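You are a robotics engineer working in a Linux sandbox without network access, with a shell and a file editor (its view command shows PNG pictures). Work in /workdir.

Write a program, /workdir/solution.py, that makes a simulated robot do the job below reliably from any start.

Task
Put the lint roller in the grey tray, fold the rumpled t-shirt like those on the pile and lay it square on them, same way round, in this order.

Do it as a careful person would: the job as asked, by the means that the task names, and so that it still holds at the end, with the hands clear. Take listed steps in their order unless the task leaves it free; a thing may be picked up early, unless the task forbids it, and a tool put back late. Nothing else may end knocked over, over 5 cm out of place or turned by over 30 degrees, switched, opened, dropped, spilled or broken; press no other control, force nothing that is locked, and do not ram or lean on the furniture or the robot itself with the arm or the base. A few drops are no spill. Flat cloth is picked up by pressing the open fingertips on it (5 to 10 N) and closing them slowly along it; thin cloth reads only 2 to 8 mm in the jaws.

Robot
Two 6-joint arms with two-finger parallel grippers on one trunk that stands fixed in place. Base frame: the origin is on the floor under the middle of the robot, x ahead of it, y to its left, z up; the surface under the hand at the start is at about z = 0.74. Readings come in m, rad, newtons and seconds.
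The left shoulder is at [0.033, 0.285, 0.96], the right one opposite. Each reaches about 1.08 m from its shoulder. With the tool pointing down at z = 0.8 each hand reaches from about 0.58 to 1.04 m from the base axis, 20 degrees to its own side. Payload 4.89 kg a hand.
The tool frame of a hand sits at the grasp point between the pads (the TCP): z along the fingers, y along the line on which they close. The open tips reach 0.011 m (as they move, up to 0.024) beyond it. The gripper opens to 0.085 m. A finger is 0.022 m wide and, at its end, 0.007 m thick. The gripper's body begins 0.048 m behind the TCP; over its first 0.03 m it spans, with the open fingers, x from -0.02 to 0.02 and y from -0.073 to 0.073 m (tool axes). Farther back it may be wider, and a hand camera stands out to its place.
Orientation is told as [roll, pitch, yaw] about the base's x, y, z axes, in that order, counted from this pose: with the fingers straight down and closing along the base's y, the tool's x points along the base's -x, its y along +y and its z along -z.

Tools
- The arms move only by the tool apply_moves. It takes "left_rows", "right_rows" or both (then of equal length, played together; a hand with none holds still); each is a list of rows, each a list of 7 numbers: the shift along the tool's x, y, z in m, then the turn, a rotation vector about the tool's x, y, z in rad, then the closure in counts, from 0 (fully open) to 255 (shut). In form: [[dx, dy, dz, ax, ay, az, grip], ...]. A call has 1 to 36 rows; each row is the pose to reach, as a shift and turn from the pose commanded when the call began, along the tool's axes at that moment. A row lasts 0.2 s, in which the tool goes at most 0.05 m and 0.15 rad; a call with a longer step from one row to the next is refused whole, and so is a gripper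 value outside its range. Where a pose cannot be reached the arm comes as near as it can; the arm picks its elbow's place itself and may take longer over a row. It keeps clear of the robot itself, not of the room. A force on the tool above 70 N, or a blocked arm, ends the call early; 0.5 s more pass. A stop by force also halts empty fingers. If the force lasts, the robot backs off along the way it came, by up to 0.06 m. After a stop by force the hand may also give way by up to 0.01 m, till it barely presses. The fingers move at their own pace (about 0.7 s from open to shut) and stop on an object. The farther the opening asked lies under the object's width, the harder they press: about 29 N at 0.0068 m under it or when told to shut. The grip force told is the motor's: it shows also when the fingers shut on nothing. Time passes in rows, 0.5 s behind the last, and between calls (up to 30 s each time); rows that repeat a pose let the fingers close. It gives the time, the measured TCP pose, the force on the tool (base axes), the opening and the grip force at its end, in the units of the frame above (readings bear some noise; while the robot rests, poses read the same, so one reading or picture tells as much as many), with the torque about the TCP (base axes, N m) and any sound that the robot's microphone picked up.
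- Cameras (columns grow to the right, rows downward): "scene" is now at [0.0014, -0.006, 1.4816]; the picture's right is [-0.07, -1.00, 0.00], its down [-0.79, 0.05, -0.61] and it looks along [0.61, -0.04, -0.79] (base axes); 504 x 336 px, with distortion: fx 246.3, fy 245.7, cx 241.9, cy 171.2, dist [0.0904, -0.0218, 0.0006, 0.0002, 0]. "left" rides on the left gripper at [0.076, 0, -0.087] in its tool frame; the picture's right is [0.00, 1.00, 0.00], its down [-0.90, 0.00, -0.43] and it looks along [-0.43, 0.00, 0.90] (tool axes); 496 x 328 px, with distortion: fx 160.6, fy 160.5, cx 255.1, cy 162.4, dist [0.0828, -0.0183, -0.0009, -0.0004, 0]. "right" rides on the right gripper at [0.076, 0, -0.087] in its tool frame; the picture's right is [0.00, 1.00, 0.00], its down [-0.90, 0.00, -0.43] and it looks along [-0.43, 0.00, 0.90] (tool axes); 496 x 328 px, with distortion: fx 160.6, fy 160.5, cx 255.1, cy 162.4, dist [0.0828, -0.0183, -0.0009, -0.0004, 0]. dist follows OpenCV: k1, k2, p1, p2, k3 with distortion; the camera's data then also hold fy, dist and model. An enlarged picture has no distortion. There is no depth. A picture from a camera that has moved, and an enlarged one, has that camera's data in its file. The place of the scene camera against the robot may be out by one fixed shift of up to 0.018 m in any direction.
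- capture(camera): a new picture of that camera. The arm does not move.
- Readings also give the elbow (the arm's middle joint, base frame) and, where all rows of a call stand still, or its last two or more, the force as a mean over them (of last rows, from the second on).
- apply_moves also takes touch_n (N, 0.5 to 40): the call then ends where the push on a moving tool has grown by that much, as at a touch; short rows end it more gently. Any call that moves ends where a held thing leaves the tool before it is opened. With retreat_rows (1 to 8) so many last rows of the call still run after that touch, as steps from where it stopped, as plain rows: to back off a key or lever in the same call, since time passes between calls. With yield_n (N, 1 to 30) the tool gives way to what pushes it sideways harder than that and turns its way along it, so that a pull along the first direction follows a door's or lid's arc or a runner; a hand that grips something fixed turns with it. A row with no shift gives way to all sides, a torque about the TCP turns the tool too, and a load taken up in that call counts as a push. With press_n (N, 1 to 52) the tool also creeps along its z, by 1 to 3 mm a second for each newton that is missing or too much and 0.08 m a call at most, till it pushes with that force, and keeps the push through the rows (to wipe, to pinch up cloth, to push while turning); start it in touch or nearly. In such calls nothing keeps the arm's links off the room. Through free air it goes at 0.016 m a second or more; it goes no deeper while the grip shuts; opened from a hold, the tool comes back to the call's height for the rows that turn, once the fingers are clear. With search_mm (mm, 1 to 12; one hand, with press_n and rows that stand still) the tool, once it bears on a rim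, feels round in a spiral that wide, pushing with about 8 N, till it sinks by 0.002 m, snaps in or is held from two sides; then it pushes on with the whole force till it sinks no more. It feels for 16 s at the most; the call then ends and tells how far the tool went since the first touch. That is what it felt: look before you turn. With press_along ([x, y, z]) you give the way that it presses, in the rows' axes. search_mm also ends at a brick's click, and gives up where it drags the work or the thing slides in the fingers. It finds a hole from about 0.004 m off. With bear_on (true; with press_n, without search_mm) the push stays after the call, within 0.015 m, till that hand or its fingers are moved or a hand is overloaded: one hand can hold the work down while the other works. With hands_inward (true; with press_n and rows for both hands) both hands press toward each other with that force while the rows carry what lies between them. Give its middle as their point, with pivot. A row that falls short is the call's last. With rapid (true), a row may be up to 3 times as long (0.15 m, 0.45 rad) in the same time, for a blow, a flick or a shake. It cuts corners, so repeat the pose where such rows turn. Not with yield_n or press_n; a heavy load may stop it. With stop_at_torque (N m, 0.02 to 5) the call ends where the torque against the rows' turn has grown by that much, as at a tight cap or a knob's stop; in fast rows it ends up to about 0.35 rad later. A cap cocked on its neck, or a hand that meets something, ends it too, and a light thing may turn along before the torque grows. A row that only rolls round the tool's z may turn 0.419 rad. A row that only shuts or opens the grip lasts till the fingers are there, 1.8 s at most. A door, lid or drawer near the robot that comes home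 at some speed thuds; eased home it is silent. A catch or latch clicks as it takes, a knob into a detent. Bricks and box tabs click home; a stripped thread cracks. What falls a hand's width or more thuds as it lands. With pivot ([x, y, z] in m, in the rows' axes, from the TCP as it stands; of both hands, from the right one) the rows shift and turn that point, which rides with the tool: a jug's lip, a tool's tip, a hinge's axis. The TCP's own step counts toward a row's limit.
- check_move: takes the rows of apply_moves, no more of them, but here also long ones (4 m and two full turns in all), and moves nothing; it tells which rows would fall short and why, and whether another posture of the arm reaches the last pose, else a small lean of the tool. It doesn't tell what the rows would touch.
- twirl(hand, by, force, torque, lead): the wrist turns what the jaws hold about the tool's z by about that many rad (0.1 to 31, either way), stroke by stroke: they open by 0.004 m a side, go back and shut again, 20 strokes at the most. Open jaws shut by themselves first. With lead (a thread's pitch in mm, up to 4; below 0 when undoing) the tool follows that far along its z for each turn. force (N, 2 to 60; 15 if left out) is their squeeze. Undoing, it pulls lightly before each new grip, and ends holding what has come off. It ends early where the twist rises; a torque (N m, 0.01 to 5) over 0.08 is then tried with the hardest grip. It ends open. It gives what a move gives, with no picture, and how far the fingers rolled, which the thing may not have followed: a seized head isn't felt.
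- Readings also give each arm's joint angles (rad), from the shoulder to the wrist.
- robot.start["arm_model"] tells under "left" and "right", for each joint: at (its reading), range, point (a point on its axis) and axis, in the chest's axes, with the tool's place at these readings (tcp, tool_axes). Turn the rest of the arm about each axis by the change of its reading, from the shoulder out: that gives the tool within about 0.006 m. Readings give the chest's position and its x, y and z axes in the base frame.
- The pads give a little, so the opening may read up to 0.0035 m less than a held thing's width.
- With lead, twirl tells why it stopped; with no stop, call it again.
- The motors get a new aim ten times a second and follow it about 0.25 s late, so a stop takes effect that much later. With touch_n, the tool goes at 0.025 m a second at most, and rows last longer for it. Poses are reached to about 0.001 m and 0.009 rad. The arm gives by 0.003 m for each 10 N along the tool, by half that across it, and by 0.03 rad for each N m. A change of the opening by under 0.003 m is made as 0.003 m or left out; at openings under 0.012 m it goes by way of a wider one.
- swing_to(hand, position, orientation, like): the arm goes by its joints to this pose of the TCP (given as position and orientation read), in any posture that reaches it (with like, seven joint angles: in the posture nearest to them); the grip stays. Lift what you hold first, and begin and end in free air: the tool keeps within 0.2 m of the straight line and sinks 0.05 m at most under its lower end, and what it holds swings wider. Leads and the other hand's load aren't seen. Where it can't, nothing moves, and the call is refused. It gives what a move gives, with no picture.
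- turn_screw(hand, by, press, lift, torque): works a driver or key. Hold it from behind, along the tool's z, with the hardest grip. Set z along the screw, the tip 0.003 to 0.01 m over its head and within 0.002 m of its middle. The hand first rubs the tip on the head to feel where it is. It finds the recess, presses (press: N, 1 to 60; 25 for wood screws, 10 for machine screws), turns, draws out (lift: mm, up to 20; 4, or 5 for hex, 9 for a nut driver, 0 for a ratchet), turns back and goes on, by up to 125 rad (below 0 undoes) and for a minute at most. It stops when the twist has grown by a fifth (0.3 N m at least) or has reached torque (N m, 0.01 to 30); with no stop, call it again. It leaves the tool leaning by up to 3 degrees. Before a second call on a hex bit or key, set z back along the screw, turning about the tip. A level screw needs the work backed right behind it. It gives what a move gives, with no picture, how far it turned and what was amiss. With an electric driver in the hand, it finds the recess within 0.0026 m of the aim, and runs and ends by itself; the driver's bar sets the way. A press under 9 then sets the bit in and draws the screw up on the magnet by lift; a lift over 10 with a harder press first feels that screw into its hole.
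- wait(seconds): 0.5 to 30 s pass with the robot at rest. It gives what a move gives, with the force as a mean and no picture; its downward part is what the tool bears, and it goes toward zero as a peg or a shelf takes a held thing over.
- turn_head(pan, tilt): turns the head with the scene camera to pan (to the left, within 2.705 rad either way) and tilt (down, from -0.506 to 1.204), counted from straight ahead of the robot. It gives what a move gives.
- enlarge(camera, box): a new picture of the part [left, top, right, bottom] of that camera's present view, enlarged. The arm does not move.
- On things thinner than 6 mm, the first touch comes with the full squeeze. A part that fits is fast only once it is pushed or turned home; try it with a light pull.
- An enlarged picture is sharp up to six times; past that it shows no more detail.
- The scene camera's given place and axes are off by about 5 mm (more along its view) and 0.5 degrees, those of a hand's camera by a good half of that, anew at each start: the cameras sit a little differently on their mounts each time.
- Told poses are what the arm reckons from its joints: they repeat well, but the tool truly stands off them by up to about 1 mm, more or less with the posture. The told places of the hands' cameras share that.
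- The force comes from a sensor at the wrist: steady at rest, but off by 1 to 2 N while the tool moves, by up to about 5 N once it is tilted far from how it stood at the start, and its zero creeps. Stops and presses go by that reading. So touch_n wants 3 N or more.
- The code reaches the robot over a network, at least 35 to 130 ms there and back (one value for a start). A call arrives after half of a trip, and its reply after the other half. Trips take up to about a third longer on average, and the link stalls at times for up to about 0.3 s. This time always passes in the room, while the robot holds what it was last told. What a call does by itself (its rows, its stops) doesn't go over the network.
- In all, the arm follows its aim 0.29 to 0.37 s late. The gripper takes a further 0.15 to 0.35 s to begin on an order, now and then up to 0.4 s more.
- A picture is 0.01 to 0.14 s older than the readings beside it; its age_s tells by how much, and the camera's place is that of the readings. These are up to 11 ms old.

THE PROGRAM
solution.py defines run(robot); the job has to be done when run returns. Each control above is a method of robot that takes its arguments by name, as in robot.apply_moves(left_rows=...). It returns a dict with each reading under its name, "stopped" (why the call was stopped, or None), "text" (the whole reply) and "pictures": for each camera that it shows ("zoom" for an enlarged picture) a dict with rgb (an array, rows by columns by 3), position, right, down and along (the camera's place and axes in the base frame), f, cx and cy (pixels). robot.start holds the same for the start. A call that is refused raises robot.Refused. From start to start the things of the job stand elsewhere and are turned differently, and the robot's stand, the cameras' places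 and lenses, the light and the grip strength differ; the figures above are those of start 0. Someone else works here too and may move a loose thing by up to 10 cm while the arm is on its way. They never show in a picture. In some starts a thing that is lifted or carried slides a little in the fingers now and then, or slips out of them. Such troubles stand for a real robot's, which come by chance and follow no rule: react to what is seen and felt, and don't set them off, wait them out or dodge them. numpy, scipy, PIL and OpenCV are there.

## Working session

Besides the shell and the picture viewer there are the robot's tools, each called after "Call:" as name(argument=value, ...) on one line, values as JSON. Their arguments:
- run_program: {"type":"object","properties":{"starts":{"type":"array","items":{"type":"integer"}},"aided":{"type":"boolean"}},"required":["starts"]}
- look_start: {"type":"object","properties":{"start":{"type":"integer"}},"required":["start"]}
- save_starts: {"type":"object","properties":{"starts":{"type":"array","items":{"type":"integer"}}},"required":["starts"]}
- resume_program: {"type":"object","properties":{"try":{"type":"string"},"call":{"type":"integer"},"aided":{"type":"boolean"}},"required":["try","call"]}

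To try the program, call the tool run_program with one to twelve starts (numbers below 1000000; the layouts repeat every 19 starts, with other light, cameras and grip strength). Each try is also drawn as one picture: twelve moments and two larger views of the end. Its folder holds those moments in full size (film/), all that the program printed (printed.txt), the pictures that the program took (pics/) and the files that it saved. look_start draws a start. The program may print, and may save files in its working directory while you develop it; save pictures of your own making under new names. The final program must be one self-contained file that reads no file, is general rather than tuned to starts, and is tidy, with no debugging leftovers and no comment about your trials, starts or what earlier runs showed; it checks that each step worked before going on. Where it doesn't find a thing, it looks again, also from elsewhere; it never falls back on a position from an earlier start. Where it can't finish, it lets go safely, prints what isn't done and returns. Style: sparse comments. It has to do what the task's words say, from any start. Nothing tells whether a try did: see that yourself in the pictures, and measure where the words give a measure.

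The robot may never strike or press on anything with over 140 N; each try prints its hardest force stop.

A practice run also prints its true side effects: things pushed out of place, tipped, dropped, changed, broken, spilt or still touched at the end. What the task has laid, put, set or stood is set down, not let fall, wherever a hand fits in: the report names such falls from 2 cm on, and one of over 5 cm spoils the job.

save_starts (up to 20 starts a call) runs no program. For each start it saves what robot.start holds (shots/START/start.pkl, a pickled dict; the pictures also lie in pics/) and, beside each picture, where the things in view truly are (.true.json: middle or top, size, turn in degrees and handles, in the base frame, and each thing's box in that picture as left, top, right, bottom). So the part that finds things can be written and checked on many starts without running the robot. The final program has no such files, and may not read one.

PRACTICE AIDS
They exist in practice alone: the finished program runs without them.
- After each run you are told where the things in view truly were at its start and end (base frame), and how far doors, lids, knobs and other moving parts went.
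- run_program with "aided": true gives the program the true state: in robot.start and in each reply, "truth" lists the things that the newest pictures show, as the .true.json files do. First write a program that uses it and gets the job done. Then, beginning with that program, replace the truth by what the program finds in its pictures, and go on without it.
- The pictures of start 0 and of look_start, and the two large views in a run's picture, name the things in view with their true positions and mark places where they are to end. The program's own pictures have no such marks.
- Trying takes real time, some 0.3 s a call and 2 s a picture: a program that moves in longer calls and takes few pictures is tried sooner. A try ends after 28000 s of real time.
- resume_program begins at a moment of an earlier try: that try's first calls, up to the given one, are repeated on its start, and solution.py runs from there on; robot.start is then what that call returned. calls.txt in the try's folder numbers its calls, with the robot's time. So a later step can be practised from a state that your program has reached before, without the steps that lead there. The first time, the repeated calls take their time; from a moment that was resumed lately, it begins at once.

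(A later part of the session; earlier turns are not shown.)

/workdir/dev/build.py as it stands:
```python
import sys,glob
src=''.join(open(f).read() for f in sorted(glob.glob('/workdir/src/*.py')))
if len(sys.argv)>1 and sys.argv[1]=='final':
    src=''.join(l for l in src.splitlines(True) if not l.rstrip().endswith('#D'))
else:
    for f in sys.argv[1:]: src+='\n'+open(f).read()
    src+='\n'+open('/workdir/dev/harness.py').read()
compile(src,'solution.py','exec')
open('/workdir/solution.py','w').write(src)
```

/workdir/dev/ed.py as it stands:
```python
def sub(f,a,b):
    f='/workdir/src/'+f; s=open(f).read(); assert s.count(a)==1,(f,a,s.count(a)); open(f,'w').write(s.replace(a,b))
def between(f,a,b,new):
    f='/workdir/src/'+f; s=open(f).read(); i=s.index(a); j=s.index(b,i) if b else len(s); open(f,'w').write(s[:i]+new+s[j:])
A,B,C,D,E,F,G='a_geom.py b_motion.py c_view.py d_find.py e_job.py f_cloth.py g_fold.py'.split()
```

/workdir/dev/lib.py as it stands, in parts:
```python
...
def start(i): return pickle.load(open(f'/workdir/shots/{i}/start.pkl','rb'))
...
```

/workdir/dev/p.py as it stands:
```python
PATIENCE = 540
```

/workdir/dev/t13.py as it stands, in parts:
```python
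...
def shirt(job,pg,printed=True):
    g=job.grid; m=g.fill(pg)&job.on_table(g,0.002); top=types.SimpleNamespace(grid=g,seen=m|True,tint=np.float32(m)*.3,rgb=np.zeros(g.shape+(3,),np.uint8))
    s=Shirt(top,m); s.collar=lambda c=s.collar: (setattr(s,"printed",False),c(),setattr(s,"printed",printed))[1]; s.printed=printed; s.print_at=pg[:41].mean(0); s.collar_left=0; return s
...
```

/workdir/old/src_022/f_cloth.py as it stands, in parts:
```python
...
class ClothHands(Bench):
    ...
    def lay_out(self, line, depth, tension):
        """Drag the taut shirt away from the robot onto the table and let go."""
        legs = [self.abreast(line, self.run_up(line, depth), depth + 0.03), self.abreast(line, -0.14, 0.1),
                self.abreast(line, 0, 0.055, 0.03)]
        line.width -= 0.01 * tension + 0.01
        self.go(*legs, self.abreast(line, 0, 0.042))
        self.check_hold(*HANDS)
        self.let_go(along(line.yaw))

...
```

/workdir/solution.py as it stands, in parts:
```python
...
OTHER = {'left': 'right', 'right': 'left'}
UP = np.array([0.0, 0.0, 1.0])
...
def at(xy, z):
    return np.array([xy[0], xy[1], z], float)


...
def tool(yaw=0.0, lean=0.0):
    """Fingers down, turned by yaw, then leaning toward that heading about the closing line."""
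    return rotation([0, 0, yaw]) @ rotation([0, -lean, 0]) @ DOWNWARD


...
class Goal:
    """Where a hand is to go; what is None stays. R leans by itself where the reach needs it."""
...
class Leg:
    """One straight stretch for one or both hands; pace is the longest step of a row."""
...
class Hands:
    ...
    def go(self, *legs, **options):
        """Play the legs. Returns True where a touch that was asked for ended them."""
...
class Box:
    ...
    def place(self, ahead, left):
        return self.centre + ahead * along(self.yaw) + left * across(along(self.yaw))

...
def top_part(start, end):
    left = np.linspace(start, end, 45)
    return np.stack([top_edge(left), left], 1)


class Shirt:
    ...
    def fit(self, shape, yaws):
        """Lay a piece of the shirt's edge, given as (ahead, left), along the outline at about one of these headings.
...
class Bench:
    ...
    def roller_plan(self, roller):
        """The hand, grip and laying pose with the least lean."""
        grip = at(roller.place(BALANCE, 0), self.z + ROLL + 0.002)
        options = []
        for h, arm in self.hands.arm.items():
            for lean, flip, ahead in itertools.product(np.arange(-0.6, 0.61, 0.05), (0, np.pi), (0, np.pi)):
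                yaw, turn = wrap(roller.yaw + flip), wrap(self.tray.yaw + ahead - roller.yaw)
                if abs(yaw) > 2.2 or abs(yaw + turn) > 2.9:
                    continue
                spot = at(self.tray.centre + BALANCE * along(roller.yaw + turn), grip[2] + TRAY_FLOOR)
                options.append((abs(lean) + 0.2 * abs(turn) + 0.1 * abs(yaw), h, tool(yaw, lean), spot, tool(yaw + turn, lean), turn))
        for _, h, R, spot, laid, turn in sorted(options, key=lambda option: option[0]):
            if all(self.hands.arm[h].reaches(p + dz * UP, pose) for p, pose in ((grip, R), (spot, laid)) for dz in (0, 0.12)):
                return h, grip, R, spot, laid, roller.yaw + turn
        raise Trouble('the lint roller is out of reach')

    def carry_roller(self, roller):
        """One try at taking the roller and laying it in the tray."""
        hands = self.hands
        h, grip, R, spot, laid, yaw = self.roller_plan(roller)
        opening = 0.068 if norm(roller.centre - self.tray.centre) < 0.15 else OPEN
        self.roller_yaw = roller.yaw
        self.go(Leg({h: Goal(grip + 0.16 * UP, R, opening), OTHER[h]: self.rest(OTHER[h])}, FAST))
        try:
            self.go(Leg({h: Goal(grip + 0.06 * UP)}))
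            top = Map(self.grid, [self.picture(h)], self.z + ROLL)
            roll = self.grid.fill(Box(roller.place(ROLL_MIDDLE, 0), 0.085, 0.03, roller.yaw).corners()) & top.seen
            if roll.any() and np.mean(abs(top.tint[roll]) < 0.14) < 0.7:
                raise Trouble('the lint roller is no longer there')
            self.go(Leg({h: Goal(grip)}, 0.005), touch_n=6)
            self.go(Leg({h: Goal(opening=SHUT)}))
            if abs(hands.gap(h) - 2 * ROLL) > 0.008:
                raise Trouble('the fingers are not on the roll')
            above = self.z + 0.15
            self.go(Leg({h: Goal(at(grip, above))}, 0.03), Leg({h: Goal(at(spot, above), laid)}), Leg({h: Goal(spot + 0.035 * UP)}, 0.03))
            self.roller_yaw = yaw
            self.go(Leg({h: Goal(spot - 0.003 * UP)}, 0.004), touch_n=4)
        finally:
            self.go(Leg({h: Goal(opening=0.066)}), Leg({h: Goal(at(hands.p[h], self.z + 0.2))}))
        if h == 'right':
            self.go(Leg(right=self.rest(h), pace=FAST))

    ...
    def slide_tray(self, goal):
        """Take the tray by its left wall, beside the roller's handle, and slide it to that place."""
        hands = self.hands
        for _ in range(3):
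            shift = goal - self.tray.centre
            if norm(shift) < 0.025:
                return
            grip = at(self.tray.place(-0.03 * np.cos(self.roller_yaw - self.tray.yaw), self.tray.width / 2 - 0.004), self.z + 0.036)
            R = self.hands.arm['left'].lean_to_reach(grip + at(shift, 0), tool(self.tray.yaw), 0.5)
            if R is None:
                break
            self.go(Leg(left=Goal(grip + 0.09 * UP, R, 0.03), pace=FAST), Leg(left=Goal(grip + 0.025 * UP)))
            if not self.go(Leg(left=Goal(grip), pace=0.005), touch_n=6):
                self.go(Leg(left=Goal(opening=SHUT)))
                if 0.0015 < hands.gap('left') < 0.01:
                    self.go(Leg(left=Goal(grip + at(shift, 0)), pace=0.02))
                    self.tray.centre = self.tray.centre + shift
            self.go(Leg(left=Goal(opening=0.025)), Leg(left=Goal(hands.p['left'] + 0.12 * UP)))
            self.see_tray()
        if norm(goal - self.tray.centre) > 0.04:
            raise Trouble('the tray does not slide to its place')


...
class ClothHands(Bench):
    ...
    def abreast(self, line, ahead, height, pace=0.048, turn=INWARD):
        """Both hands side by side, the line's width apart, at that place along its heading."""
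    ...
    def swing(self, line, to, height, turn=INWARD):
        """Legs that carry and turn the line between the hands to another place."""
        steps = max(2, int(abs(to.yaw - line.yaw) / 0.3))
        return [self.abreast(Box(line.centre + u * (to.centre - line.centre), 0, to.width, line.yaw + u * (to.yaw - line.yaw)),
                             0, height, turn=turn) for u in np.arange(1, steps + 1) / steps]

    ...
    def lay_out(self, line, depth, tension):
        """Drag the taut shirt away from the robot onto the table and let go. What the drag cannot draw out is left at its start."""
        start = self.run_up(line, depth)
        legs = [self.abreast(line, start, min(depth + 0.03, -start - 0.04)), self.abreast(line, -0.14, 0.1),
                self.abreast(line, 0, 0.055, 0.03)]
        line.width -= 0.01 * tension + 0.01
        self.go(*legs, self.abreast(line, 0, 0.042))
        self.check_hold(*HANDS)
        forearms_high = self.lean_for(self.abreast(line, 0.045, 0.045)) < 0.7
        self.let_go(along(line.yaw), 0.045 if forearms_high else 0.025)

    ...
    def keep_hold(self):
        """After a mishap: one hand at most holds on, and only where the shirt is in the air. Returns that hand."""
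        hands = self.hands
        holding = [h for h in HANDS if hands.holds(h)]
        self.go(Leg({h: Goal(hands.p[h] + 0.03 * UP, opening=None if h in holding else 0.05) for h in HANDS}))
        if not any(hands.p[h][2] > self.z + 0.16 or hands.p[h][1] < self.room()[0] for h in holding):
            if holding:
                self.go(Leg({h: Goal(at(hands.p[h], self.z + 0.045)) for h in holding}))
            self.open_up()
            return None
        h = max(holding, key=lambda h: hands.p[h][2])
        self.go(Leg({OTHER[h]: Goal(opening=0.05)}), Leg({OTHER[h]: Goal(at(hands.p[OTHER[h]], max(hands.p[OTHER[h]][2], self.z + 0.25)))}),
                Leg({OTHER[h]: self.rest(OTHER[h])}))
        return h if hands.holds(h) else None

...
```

```bash
cd /workdir; cat src/g_fold.py
```

```text
# ---------------------------------------------------------------- the job

STRETCH, TENSION = 0.012, 2.5
SHOULDER, SLEEVE = 0.2, 0.28
STEPS, PATIENCE = 60, 1500


class Job(ClothHands):
    def shake_out(self, shirt, h=None):
        """The lowest point of the hanging shirt is an outer corner: take such in turn till a diagonal spans the hands."""
        h = h or self.take_up(shirt)
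        self.spread, self.turns = False, 0
        turned = float(np.clip(np.mean(self.room()) - 0.12, 0, 0.27))
        for regrips in range(5):
            if regrips:
                self.put_down(h)
                h = OTHER[h]
            self.take_lowest(h)
            line = self.stretch(0.0, turned, 0.78, 0.2 if regrips else 0.23, 0.44, 2.1, 0.0)
            if line.width > 0.762:
                break
        self.lay_out(line, 0.44, 1.7)
        self.place = line.place(-0.2, 0)

    def turn_round(self, shirt, collar):
        """The hand on the collar's side takes the hem, so that the shirt comes to lie the other way round."""
        h, corner = HANDS[int(np.sin(collar.yaw) < 0)], shirt.near_corner(collar)
        self.go(Leg({OTHER[h]: self.rest(OTHER[h])}, FAST))
        self.pinch({h: self.at_tip(h, corner, shirt.inward(corner))}, THIN, play=1.6)
        self.shake_out(shirt, h)

    def turn_over(self, shirt, collar):
        """Take the near side by hem and top edge and lay it out as the far side.

        Cloth beyond the grip on the top edge flops over, so the front is turned up by the sleeve."""
        side = np.sign(np.sin(collar.yaw))
        hem, shoulder = HANDS[::-int(side)]
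        corner, inward = shirt.near_corner(collar), -along(collar.yaw + side * 0.52)
        for out in (SHOULDER,) if shirt.printed else (SLEEVE, SLEEVE - 0.03, SHOULDER):
            expected = collar.place(top_edge(out), side * out)
            tip = shirt.edge(expected + 0.055 * inward, -inward)
            if norm(tip - expected) < 0.045 and tip[0] > self.table[0] + 0.012:
                break
        note('turn', out, tip - expected, corner - collar.place(-SHIRT_LENGTH, side * SHIRT_WIDTH / 2)) #D
        if norm(corner - collar.place(-SHIRT_LENGTH, side * SHIRT_WIDTH / 2)) > 0.22 or norm(tip - expected) > 0.05:
            raise OutOfReach('the near side of the shirt is hidden')
        self.pinch({shoulder: self.at_tip(shoulder, tip, inward, 0.021),
                    hem: self.at_tip(hem, corner, shirt.inward(corner))}, THIN, play=1.6)
        self.turns += 1
        span = np.array([SHIRT_LENGTH + top_edge(out), out - SHIRT_WIDTH / 2])
        depth = out + 0.34
        line = self.stretch(0.025 * side, 0.1 * (np.mean(self.room()) > 0.25) - side * heading(span), norm(span),
                            max(0.08, norm(span) - norm(tip - corner) + 0.04), depth, TENSION, -0.05 if shirt.printed else 0.07)
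        self.lay_out(line, depth, TENSION)
        self.place, self.spread = line.centre + (-0.27, 0.03 * side), out > SHOULDER

    def halving(self, line, way):
        """Legs that lay the hanging halves down, the collar first, and end at the line; way tells where the collar points."""
        length, taut = self.home.length, Box(line.centre, 0, line.width + STRETCH, line.yaw)
        return [self.abreast(taut, way * (length - 0.013), length + 0.05), self.abreast(taut, way * (length - 0.006), length + 0.005, 0.03),
                self.abreast(taut, way * 0.02, 0.06, 0.035), self.abreast(line, 0, 0.038, 0.02)]

    def halving_swing(self, take, lay, way):
        above = Box(lay.place(way * (self.home.length - 0.013), 0), 0, lay.width + STRETCH, lay.yaw)
        return [self.abreast(take, 0, 0.3), *self.swing(take, above, self.home.length + 0.07)]

    def halving_plan(self, spots, side):
        """The lines on which the hands take and lay the shirt, and the way; it is turned round where that suits the pile."""
        length, apart, near = self.home.length + 0.012, norm(spots[1] - spots[0]), self.table[0]
        high = self.room()[1] - 0.028 - length
        takes = {}
        for first in (1, -1):
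            take = Box(np.mean(spots, 0), 0, apart, heading(spots[1] - spots[0]) + first * np.pi / 2)
            try:
                self.stand(self.ends_of(take), self.z, 0.3)
                takes[first] = take, self.lean_for(self.abreast(take, 0, 0.024))
            except OutOfReach:
                continue
        plans = []
        for collar_side in (1, -1):
            goal, effort = self.pile_goal(collar_side, high)
            if goal is None:
                continue
            low = min(max(goal.corners()[:, 1].max() + 0.04, -0.1), high)
            shifts = [(0.0, 0.0)] + [(0.06, tilt) for tilt in (0.0, 0.25) if high - low > 0.08 + tilt / 2]
            for first, x, (shift, tilt) in itertools.product(takes, np.arange(max(near + 0.28, 0.6), near + 0.17, -0.025), shifts):
                (take, lean), way = takes[first], first * side
                y = low + shift + length / 2 - collar_side * (length / 2 - 0.018)
                lay = Box((x + 0.2 * tilt * collar_side, y), 0, apart, way * collar_side * np.pi / 2 + tilt)
                lean = max(lean, self.lean_for(self.abreast(lay, 0, 0.038), self.abreast(lay, -way * 0.05, 0.038)))
                if lean < 0.9:
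                    plans.append((effort + 0.3 * lean + 0.1 * (side != collar_side) + 2 * max(near + 0.28 - x, 0)
                                  + 0.3 * (shift + tilt), take, lay, way))
        for _, take, lay, way in sorted(plans, key=lambda plan: plan[0]):
            if self.lean_for(*self.halving(lay, way), *self.halving_swing(take, lay, way)) < 1.6:
                return take, lay, way
        raise OutOfReach('the middle of the shirt is out of reach')

    def halve(self, shirt, collar):
        """Lift the shirt across its middle and lay it down on its lower half."""
        side, length = np.sign(np.sin(collar.yaw)), self.home.length - 0.014
        reach = shirt.sides(collar, -length - np.array([0, 0.06, 0.12])).mean(1)
        if collar.place(-length, reach[int(side < 0)])[0] > self.table[0] + 0.015 and reach[0] - reach[1] > SHIRT_WIDTH - 0.05:
            collar = Box(collar.centre, 0, 0, collar.yaw - reach.mean() / (length + 0.06))
        note('open', reach, collar.local(shirt.print_at), [collar.local(shirt.edge(collar.place(-0.3, left), -along(collar.yaw)))[0] for left in (-0.18, 0, 0.18)]) #D
        reach = shirt.sides(collar, [-length])[:, 0]
        spots = [collar.place(-length, np.sign(left) * min(abs(left) - 0.025, 0.2)) for left in reach[::int(side)]]
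        take, lay, way = self.halving_plan(spots, side)
        note('halve', spots, np.degrees(take.yaw), lay.centre, np.degrees(lay.yaw), way) #D
        self.pinch(self.ends_of(take), THIN, span=0.055)
        self.spread = False
        first, *legs = self.halving(lay, way)
        self.go(*self.halving_swing(take, lay, way), first, Leg(left=Goal(), rows=2))
        self.check_hold(*HANDS)
        self.picture('scene') #D
        self.go(*legs)
        self.check_hold(*HANDS)
        self.let_go(-way * along(lay.yaw), np.clip(self.room()[1] - lay.centre[1] - 0.028, 0.018, 0.045))
        self.place = lay.place(way * 0.16, 0)

    def halved(self, shirt):
        """The frame and length of a shirt that lies well folded in half, else None. Its middle lies between collar and print."""
        collar, miss = shirt.fit(top_part(-0.11, 0.11), np.add.outer((-np.pi / 2, np.pi / 2), np.arange(-0.4, 0.41, 0.08)).ravel())
        frame, length, uneven = shirt.back_edge(collar)
        widths = abs(shirt.sides(frame, [0.03 - length])[:, 0])
        shear = (frame.local(shirt.print_at) - PRINT_AT[0])[1]
        note('halved', frame.centre, np.degrees([collar.yaw, frame.yaw]), length, uneven, widths, frame.local(shirt.print_at), 1000 * miss) #D
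        square = abs(frame.yaw - collar.yaw) < 0.2 and abs(shear) < 0.045 and uneven < 0.01 and widths.min() > 0.16
        if miss > 0.009 or abs(length - self.home.length) > 0.04 or not square:
            return None
        return Box(frame.place(0, shear / 2), 0, 0, frame.yaw), length

    def pile_line(self, pile, side, apart=0.245, ahead=-0.032):
        """Where the hands end on the pile's left edge, for a shirt that lay with its collar to that side."""
        return Box(pile.place(ahead, 0.108), 0, apart, pile.yaw - side * np.pi / 2)

    def folding(self, line, side):
        """Legs that lay the hanging flap, the body over it, and that over the short flap."""
        height, turn = self.pile_z - self.z, dict.fromkeys(HANDS, side * np.pi / 2)
        taut, last = Box(line.centre, 0, line.width + STRETCH, line.yaw), 0.278 + 2 * (self.home.width - 0.275)
        path = [(taut, last - 0.235, 0.53, 0.048), (taut, last - 0.22, 0.505, 0.048), (taut, last, 0.285, 0.035),
                (taut, 0.02, 0.061, 0.035), (taut, 0, 0.048, 0.02), (line, 0, 0.038, 0.02)]
        return [self.abreast(box, side * ahead, height + up, pace, turn) for box, ahead, up, pace in path]

    def pile_lean(self, pile, side):
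        legs = self.folding(self.pile_line(pile, side), side)
        return max(self.lean_for(legs[0], legs[2]), 2 * self.lean_for(legs[-1]))

    def pile_goal(self, side, bound):
        """The best place for the pile, right of that bound, at which both hands can fold the shirt onto it; and the effort."""
        pile, near = self.waiting, self.table[0]
        spare = max(pile.centre[0] - pile.length / 2 - near - 0.015, 0)
        most = bound - 0.025 - pile.corners()[:, 1].max()
        best = None, np.inf
        for slide in [0.0, *np.arange(most, 0.06, -0.025)]:
            for pull in {0.0, min(DRIFT * slide, spare, max(pile.centre[0] - 0.6, 0))}:
                goal = Box(pile.centre + (-pull, slide), pile.length, pile.width, pile.yaw)
                lean = self.pile_lean(goal, side)
                effort = 0.15 * (slide > 0) + 0.08 * (slide == most) + 0.7 * slide + pull + 0.3 * lean
                if lean < 1.5 and effort < best[1]:
                    best = goal, effort
        return best

    def fetch_pile(self, side, bound):
        goal, _ = self.pile_goal(side, bound)
        if goal is None:
            raise OutOfReach('the pile is out of reach')
        note('goal', goal.centre, self.pile_lean(goal, side)) #D
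        enough = self.pile_lean(goal, side) + 0.25
        self.go(Leg(left=self.rest('left'), pace=FAST))
        self.measure_pile(self.pile_z, bound)
        for _ in range(6):
            if self.pile_lean(self.pile, side) < enough or abs(goal.local(self.pile.centre)[1]) < 0.008:
                break
            self.push_pile(goal, self.pile_z, bound)
        if self.pile_lean(self.pile, side) > 1.7:
            raise Trouble('the pile does not come within reach')

    def fold_onto_pile(self, shirt, frame, length):
        """Lift the halved shirt by one fold line and lay it on the pile so that both sides fold under."""
        side = np.sign(np.sin(frame.yaw))
        ends = min(SHIRT_LENGTH - 2 * length - 0.035, -0.07), 0.023 - length
        take = Box(frame.place(np.mean(ends), self.home.width / 2 + 0.003), 0, ends[0] - ends[1], frame.yaw - side * np.pi / 2)
        turn = dict.fromkeys(HANDS, side * np.pi / 2)
        self.fetch_pile(side, shirt.outline[:, 1].min())
        self.pinch(self.ends_of(take, turn), DOUBLE, span=0.055)
        line = self.pile_line(self.pile, side, take.width, np.mean(ends) + length / 2)
        first, *legs = self.folding(line, side)
        above = Box(line.place(side * 0.055, 0), 0, line.width + STRETCH, line.yaw)
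        self.go(self.abreast(take, -0.05 * (side < 0), 0.45, turn=turn), *self.swing(take, above, 0.57, turn), first, Leg(left=Goal(), rows=3))
        self.check_hold(*HANDS)
        self.picture('scene') #D
        self.go(*legs)
        self.check_hold(*HANDS)
        self.let_go(-side * along(line.yaw))
        self.go(Leg(left=self.rest('left'), pace=FAST))

    def pat_down(self):
        """Press the springy corners of the fold flat."""
        for left in (-0.11, 0.11):
            spot = at(self.pile.place(-0.152, left), self.pile_z)
            self.go(Leg(right=Goal(spot + 0.13 * UP, tool(), 0.025), pace=FAST), Leg(right=Goal(spot + 0.07 * UP)))
            self.go(Leg(right=Goal(spot + 0.03 * UP), pace=0.005), touch_n=12)
            self.go(Leg(right=Goal(), rows=3), Leg(right=Goal(spot + 0.15 * UP)))

    def lies_neatly(self):
        """Whether the shirt on the pile has its edges, collar and print where the pile has them."""
        under = self.pile
        seen = self.see_pile(self.pile_z + 0.004, [(-0.1, -0.14, 0.42), (-0.06, 0.14, 0.42), (0.04, 0, 0.42)])
        box = seen and seen.printed and seen.folded(under.yaw)
        note('true', true_shirt(), true_pile()) #D
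        if not box:
            return False
        edges = abs(under.local(box.centre)) + ((box.length - under.length) / 2, (box.width - under.width) / 2)
        note('laid', under.local(box.centre), box.length, box.width, np.degrees(box.yaw - under.yaw), 'edges', edges, 'proud', seen.proud(box), seen.proud(under), 'collar', seen.collar_left, 'print', under.local(seen.print_at), 1e4 * seen.print_area) #D
        size = abs(np.array([box.length - under.length, box.width - under.width]))
        return bool(max(*edges, *size) < 0.022 and seen.proud(box) < 0.012 and abs(wrap(box.yaw - under.yaw)) < 0.08
                    and abs(seen.collar_left) < 0.025 and norm(under.local(seen.print_at) - self.print_at) < 0.04)

    def pile_fetched(self):
        return norm(self.pile.centre - self.waiting.centre) > 0.05

    def clear_pile(self, shirt):
        """Take the shirt away from the pile, and push that back out of the way."""
        if shirt is None or shirt.outline[:, 1].min() < self.room()[0] + 0.08:
            self.lay_aside(self.take_up(shirt))
            self.open_up()
        self.measure_pile(self.pile_z)
        self.bring_pile(self.waiting, self.pile_z)

    def time_left(self):
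        return PATIENCE - self.hands.now['clock']

    def next_steps(self):
        """What can be done with the shirt as it lies, the best first."""
        shirt = self.look(self.place)
        collar = shirt and shirt.collar()
        cover = collar and shirt.cover(collar, self.table[0])
        note('state', collar and (collar.centre, np.degrees(collar.yaw), cover), shirt and (1000 * shirt.miss, shirt.printed), self.spread, self.turns) #D
        sideways = collar and abs(np.sin(collar.yaw)) > 0.3
        halved = shirt and shirt.printed and self.halved(shirt)
        creased = 60 * max(shirt.miss - 0.0048, 0) if collar and self.turns < 4 else 0
        flat = sideways and self.spread and shirt.printed and cover - creased > (0.88 if self.turns < 2 else 0.84)
        if halved:
            yield self.fold_onto_pile, (shirt, *halved)
        if shirt is None or self.pile_fetched():
            yield self.clear_pile, (shirt,)
        if flat:
            yield self.halve, (shirt, collar)
        if self.time_left() > 0:
            if flat:
                yield self.turn_round, (shirt, collar)
            if sideways and cover > 0.28 and self.turns < 5:
                yield self.turn_over, (shirt, collar)
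            yield self.shake_out, (shirt,)

    def advance(self):
        """Do the best step that can be begun, and return it."""
        for step, arguments in self.next_steps():
            try:
                step(*arguments)
                return step
            except OutOfReach as trouble:
                note('OUT', step.__name__, trouble) #D
                continue
        return None

    def recover(self, mishaps):
        """Go on with the shirt as it hangs, where that can be done; let go of it if mishaps repeat."""
        if mishaps > 2:
            self.open_up()
        elif mishaps > 1 or self.pile_fetched():
            self.put_all_down()
        else:
            h = self.keep_hold()
            if h is not None:
                self.shake_out(None, h)

    def fold_shirt(self):
        self.place, self.spread, self.turns = np.array([self.table[0] + 0.2, np.mean(self.room())]), False, 0
        mishaps = 0
        for _ in range(STEPS):
            try:
                if mishaps:
                    self.recover(mishaps)
                mishaps = 0
                step = self.advance()
                if step == self.fold_onto_pile:
                    self.stacked = True
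                    self.pat_down()
                    if self.lies_neatly():
                        return
                    if self.time_left() < 150:
                        break
                    print('The shirt does not lie neatly; folding it again.')
                    self.stacked = False
                    self.clear_pile(None)
                elif step is None and self.time_left() <= 0:
                    break
            except Trouble as trouble:
                print('Trying the shirt again:', trouble)
                note('TROUBLE', trouble) #D
                mishaps += 1
                if self.time_left() < -100:
                    break
        raise Trouble('the shirt does not come to lie neatly on the pile')

    def prepare(self):
        self.survey()
        self.feel_pile()
        seen = self.measure_pile(self.pile_z)
        self.home = self.waiting = self.pile
        self.print_at = self.pile.local(seen.print_at) if seen.printed else np.zeros(2)
        self.stacked, self.tray_home = False, None

    def make_room(self):
        """Slide the tray to the table's left end, and the pile to its right end if it stands before the robot."""
        self.tray_home = self.tray.centre.copy()
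        self.slide_tray(np.array([self.tray_home[0], self.table[3] - 0.075]))
        slide = self.table[2] + 0.005 - self.pile.corners()[:, 1].min()
        if self.room()[0] > -0.15 and slide < -0.03:
            self.push_pile(Box(self.pile.centre + (0, slide), 0, 0, self.pile.yaw), self.pile_z)
            self.waiting = self.pile

    def pile_back(self):
        self.bring_pile(self.home, self.pile_z + 0.016 * self.stacked)
        if max(self.pile.length - self.home.length, self.pile.width - self.home.width) > 0.035:
            print('Not done: the pile does not lie square')

    def tray_back(self):
        self.go(Leg(right=self.rest('right'), pace=FAST))
        self.stow_roller()
        self.slide_tray(self.tray_home)

    def stand_clear(self):
        self.go(Leg({h: self.rest(h) for h in HANDS}, FAST))


def attempt(missing, *steps):
    """Run the steps; where one fails, say what is not done."""
    try:
        for step in steps:
            step()
    except Exception as error:
        print(f'Not done: {missing} ({error})')
        note('NOT DONE', missing, _tb.format_exc()) #D
        return False
    return True


def run(robot):
    job = Job(robot)
    if not attempt('the lint roller is not in the tray and the shirt is not folded', job.prepare, job.stow_roller):
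        attempt('the hands are not clear', job.open_up)
        return
    if not attempt('the shirt is not folded on the pile', job.make_room, job.fold_shirt):
        attempt('the shirt was not set down', job.put_all_down)
        attempt('the hands are not open', job.open_up)
    attempt('the pile is not back in its place', job.pile_back)
    attempt('the tray with the lint roller is not back in its place', job.tray_back)
    attempt('the hands are not clear', job.stand_clear)
```

```bash
cd /workdir; cp solution.py /tmp/before.py; cat > /tmp/e.py <<'EOF'
exec(open('/workdir/dev/ed.py').read())
sub(E,"options.append((abs(lean) + 0.2 * abs(turn) + 0.1 * abs(yaw), h, tool(yaw, lean), spot, tool(yaw + turn, lean), turn))",
 "options.append((abs(lean) + 0.2 * abs(turn) + 0.1 * abs(yaw), h, tool(yaw, lean), spot,\n                                tool(yaw + turn, lean), turn))")
sub(E,"self.go(Leg({h: Goal(at(grip, above))}, 0.03), Leg({h: Goal(at(spot, above), laid)}), Leg({h: Goal(spot + 0.035 * UP)}, 0.03))",
 "self.go(Leg({h: Goal(at(grip, above))}, 0.03), Leg({h: Goal(at(spot, above), laid)}),\n                    Leg({h: Goal(spot + 0.035 * UP)}, 0.03))")
sub(E,"grip = at(self.tray.place(-0.03 * np.cos(self.roller_yaw - self.tray.yaw), self.tray.width / 2 - 0.004), self.z + 0.036)",
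 "grip = at(self.tray.place(-0.03 * np.cos(self.roller_yaw - self.tray.yaw), self.tray.width / 2 - 0.004),\n                      self.z + 0.036)")
sub(F,'"""Drag the taut shirt away from the robot onto the table and let go. What the drag cannot draw out is left at its start."""',
 '"""Drag the taut shirt away from the robot onto the table and let go."""')
sub(F,"self.go(Leg({OTHER[h]: Goal(opening=0.05)}), Leg({OTHER[h]: Goal(at(hands.p[OTHER[h]], max(hands.p[OTHER[h]][2], self.z + 0.25)))}),",
 "self.go(Leg({OTHER[h]: Goal(opening=0.05)}),\n                Leg({OTHER[h]: Goal(at(hands.p[OTHER[h]], max(hands.p[OTHER[h]][2], self.z + 0.25)))}),")
sub(G,"return [self.abreast(taut, way * (length - 0.013), length + 0.05), self.abreast(taut, way * (length - 0.006), length + 0.005, 0.03),",
 "return [self.abreast(taut, way * (length - 0.013), length + 0.05),\n                self.abreast(taut, way * (length - 0.006), length + 0.005, 0.03),")
sub(G,"for first, x, (shift, tilt) in itertools.product(takes, np.arange(max(near + 0.28, 0.6), near + 0.17, -0.025), shifts):",
 "distances = np.arange(max(near + 0.28, 0.6), near + 0.17, -0.025)\n            for first, x, (shift, tilt) in itertools.product(takes, distances, shifts):")
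sub(G,"collar, miss = shirt.fit(top_part(-0.11, 0.11), np.add.outer((-np.pi / 2, np.pi / 2), np.arange(-0.4, 0.41, 0.08)).ravel())",
 "sideways = np.add.outer((-np.pi / 2, np.pi / 2), np.arange(-0.4, 0.41, 0.08)).ravel()\n        collar, miss = shirt.fit(top_part(-0.11, 0.11), sideways)")
sub(G,"self.go(self.abreast(take, -0.05 * (side < 0), 0.45, turn=turn), *self.swing(take, above, 0.57, turn), first, Leg(left=Goal(), rows=3))",
 "self.go(self.abreast(take, -0.05 * (side < 0), 0.45, turn=turn), *self.swing(take, above, 0.57, turn), first,\n                Leg(left=Goal(), rows=3))")
EOF
python3 /tmp/e.py; (REDO=1 timeout 240 python3 dev/t13.py 7 9) 2>&1 | grep -i 'clock\|not done\|error\|Trace' | cut -c1-200;  python3 dev/build.py final; diff /tmp/before.py solution.py | cut -c1-160; awk 'length>130' solution.py | wc -l; python3 -m pyflakes solution.py 2>&1 | head; python3 -c "import ast;ast.parse(open('solution.py').read())"
```

```text
clock 287 167 [('room', 0), ('shake', 159), ('turn', 26), ('halve', 19), ('pile', 49), ('redo', 34), ('home', 1)] cpu 3.2
clock 289 167 [('room', 0), ('shake', 159), ('turn', 26), ('halve', 20), ('pile', 49), ('redo', 34), ('home', 1)] cpu 3.2
clock 288 167 [('room', 8), ('shake', 163), ('turn', 24), ('halve', 20), ('pile', 39), ('redo', 24), ('home', 9)] cpu 3.5
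clock 288 167 [('room', 8), ('shake', 163), ('turn', 25), ('halve', 19), ('pile', 38), ('redo', 24), ('home', 9)] cpu 3.2
976c976,977
<                 options.append((abs(lean) + 0.2 * abs(turn) + 0.1 * abs(yaw), h, tool(yaw, lean), spot, tool(yaw + turn, lean), turn))
---
>                 options.append((abs(lean) + 0.2 * abs(turn) + 0.1 * abs(yaw), h, tool(yaw, lean), spot,
>                                 tool(yaw + turn, lean), turn))
1000c1001,1002
<             self.go(Leg({h: Goal(at(grip, above))}, 0.03), Leg({h: Goal(at(spot, above), laid)}), Leg({h: Goal(spot + 0.035 * UP)}, 0.03))
---
>             self.go(Leg({h: Goal(at(grip, above))}, 0.03), Leg({h: Goal(at(spot, above), laid)}),
>                     Leg({h: Goal(spot + 0.035 * UP)}, 0.03))
1035c1037,1038
<             grip = at(self.tray.place(-0.03 * np.cos(self.roller_yaw - self.tray.yaw), self.tray.width / 2 - 0.004), self.z + 0.036)
---
>             grip = at(self.tray.place(-0.03 * np.cos(self.roller_yaw - self.tray.yaw), self.tray.width / 2 - 0.004),
>                       self.z + 0.036)
1336c1339
<         """Drag the taut shirt away from the robot onto the table and let go. What the drag cannot draw out is left at its start."""
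---
>         """Drag the taut shirt away from the robot onto the table and let go."""
1364c1367,1368
<         self.go(Leg({OTHER[h]: Goal(opening=0.05)}), Leg({OTHER[h]: Goal(at(hands.p[OTHER[h]], max(hands.p[OTHER[h]][2], self.z + 0.25)))}),
---
>         self.go(Leg({OTHER[h]: Goal(opening=0.05)}),
>                 Leg({OTHER[h]: Goal(at(hands.p[OTHER[h]], max(hands.p[OTHER[h]][2], self.z + 0.25)))}),
1439c1443,1444
<         return [self.abreast(taut, way * (length - 0.013), length + 0.05), self.abreast(taut, way * (length - 0.006), length + 0.005, 0.03),
---
>         return [self.abreast(taut, way * (length - 0.013), length + 0.05),
>                 self.abreast(taut, way * (length - 0.006), length + 0.005, 0.03),
1465c1470,1471
<             for first, x, (shift, tilt) in itertools.product(takes, np.arange(max(near + 0.28, 0.6), near + 0.17, -0.025), shifts):
---
>             distances = np.arange(max(near + 0.28, 0.6), near + 0.17, -0.025)
>             for first, x, (shift, tilt) in itertools.product(takes, distances, shifts):
1499c1505,1506
<         collar, miss = shirt.fit(top_part(-0.11, 0.11), np.add.outer((-np.pi / 2, np.pi / 2), np.arange(-0.4, 0.41, 0.08)).ravel())
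---
>         sideways = np.add.outer((-np.pi / 2, np.pi / 2), np.arange(-0.4, 0.41, 0.08)).ravel()
>         collar, miss = shirt.fit(top_part(-0.11, 0.11), sideways)
1564c1571,1572
<         self.go(self.abreast(take, -0.05 * (side < 0), 0.45, turn=turn), *self.swing(take, above, 0.57, turn), first, Leg(left=Goal(), rows=3))
---
>         self.go(self.abreast(take, -0.05 * (side < 0), 0.45, turn=turn), *self.swing(take, above, 0.57, turn), first,
>                 Leg(left=Goal(), rows=3))
0
python3.13: No module named pyflakes
```

```bash
cd /workdir; sed -n 230,330p src/d_find.py; ls runs | sed 's/.*start//' | sort -n | uniq | awk '$1>1000' | tr '\n' ' '
```

```text
        def doubt(centre, yaw):
            if not self.printed:
                return 0.0
            off = np.linalg.norm(places(PRINT_AT, centre, yaw)[..., 0, :] - self.print_at, axis=-1)
            return 0.06 * np.maximum(off - 0.035 - 0.15 * max(1 - self.print_area / PRINT_AREA, 0), 0)

        def refined(seed):
            fit = optimize.least_squares(lambda pose: self.inside(places(shape, pose[:2], pose[2])), seed,
                                         loss='soft_l1', f_scale=0.003, x_scale=(1, 1, 8), max_nfev=25)
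            return Box(fit.x[:2], 0, 0, wrap(fit.x[2])), np.sqrt(np.mean(fit.fun ** 2)) + doubt(fit.x[:2], fit.x[2])
        yaw = np.tile(yaws, (len(self.outline[::2]), 1))
        centre = self.outline[::2, None] - places(shape, np.zeros(2), yaw)[..., len(shape) // 2, :]
        rough = np.mean(abs(self.inside(places(shape, centre, yaw))), -1) + doubt(centre, yaw)
        seeds = sorted(map(tuple, np.argwhere(rough == ndimage.minimum_filter(rough, (7, 5)))), key=rough.__getitem__)
        return min((refined([*centre[seed], yaw[seed]]) for seed in seeds[:6]), key=lambda found: found[1])

    def collar(self):
        """The shirt's frame, by the collar or else by the shoulder and sleeve on the robot's side; None if neither shows."""
        frame, miss = self.fit(top_part(-0.14, 0.14), np.arange(-np.pi, np.pi, 0.08))
        shoulder = np.vstack([top_part(0.03, 0.34), np.linspace(TOP_EDGE[-1], CUFF_END, 9)[1:-2]])
        for side in (1, -1) if miss > 0.003 else ():
            other, other_miss = self.fit(shoulder * (1, side), side * np.arange(0.9, 2.8, 0.06))
            if other_miss < miss:
                frame, miss = other if norm(other.centre - frame.centre) > 0.03 else frame, other_miss
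        self.miss = miss
        return frame if miss < (0.0085 if self.print_area > 0.7 * PRINT_AREA else 0.004) else None

    def cover(self, frame, near):
        """The part of the spread-out body that the cloth fills, as far as that lies beyond the table's near edge."""
        places = np.array([frame.place(ahead, left) for ahead in np.linspace(-0.09, 0.02 - SHIRT_LENGTH, 20)
                           for left in np.linspace(-0.47, 0.47, 16) * SHIRT_WIDTH])
        seen = places[:, 0] > near + 0.01
        return float(np.mean(self.inside(places[seen]) > 0)) if seen.mean() > 0.6 else 0.0

    def edge(self, start, way):
        """Where a line from a place within leaves the cloth."""
        steps = np.arange(0, 0.7, 0.001)
        out = np.flatnonzero(self.inside(start + steps[:, None] * way) < 0)
        return start + steps[out[0] if len(out) else -1] * way

    def back_edge(self, collar):
        """The collar's frame set square to the edge opposite, how far off that is, and how uneven."""
        lefts = np.linspace(-0.13, 0.13, 14)
        aheads = collar.local([self.edge(collar.place(-0.15, left), -along(collar.yaw)) for left in lefts])[:, 0]
        slope, ahead = np.polyfit(lefts, aheads, 1)
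        return Box(collar.centre, 0, 0, collar.yaw - np.arctan(slope)), -ahead, np.std(aheads - slope * lefts)

    def folded(self, yaw):
        """The box of a folded shirt that lies about along that heading, out to the collar's tips; else None."""
        box = fit_box(self.outline, yaw)
        collar, miss = self.fit(top_part(-0.1, 0.1), box.yaw + np.array([-0.08, 0, 0.08, np.pi - 0.08, np.pi, np.pi + 0.08]))
        if miss > 0.008 or not 0.2 < box.width < 0.4 or abs(wrap(box.yaw - collar.yaw, np.pi)) > 0.35:
            return None
        box.yaw = collar.yaw + wrap(box.yaw - collar.yaw, np.pi)
        (front, self.collar_left), back = box.local(collar.centre), -box.length / 2
        return Box(box.place((front + back) / 2, 0), front - back, box.width, box.yaw)

    def sides(self, box, stations):
        """How far the cloth reaches to the left and to the right of the box's axis at these places along it."""
        left = across(along(box.yaw))
        return np.array([[box.local(self.edge(box.place(ahead, 0), way * left))[1] for ahead in stations] for way in (1, -1)])

    def proud(self, box):
        """How far the cloth sticks out of that box."""
        return float((abs(box.local(self.outline)) - (box.length / 2, box.width / 2)).max())

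    def sharpest_tip(self, free):
        """The end of the cloth that stands out most, those toward the robot and well within the free part first."""
        outline, body = self.grid.outline(self.sure), self.grid.morph(self.sure, cv2.MORPH_OPEN, 0.03)
        cells = tuple(np.int32(np.round((outline - self.grid.low) / self.grid.cell)).T)
        beyond = self.grid.cell * ndimage.distance_transform_edt(~body)[cells] if body.any() else 0
        room = np.minimum(self.grid.cell * ndimage.distance_transform_edt(free)[cells], 0.04)
        offset = outline - self.centre
        return outline[np.argmax(free[cells] + beyond + 3 * room + 0.15 * np.linalg.norm(offset, axis=1) - 0.15 * offset[:, 0])]

    def trailing_tip(self, y, side):
        """The last and sharpest corner of cloth that a hand at y has dragged toward that side; None if too little trails."""
        ends = self.outline[(y - self.outline[:, 1]) * side > 0.1]
        if not len(ends):
            return None
        ahead = self.points[:, 1] * side - min(ends[:, 1] * side)
        middle = self.points[ahead < 0.2].mean(0)
        fullness = np.array([np.sum(np.linalg.norm(self.points - end, axis=1) < 0.035) for end in ends]) * self.grid.cell ** 2
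        return ends[np.argmax(np.linalg.norm(ends - middle - (0, 0.65 * side), axis=1) - 42 * fullness)]

    def near_corner(self, collar):
        """The hem's corner on the robot's side."""
        ahead, left = collar.local(self.outline).T
        return self.outline[np.argmax(np.sign(np.sin(collar.yaw)) * left - ahead)]

    def inward(self, tip):
        return unit(self.points[np.linalg.norm(self.points - tip, axis=1) < 0.05].mean(0) - tip)
1008 1009 1010 1011 1012 1013 1014 1015 1016 1017 1018 1019 1020 1021 1022 1023 1024 1025 1026 1027 1028 1030 1032 1035 
```

```bash
cd /workdir; cp -r src old/src_025; cp solution.py old/solution_025.py; md5sum solution.py; grep -c 'note(\|save(\|true_\|_tb' solution.py
```

```text
9268e05cc6f4dd3e87c9f7794216d8e3  solution.py
0
```

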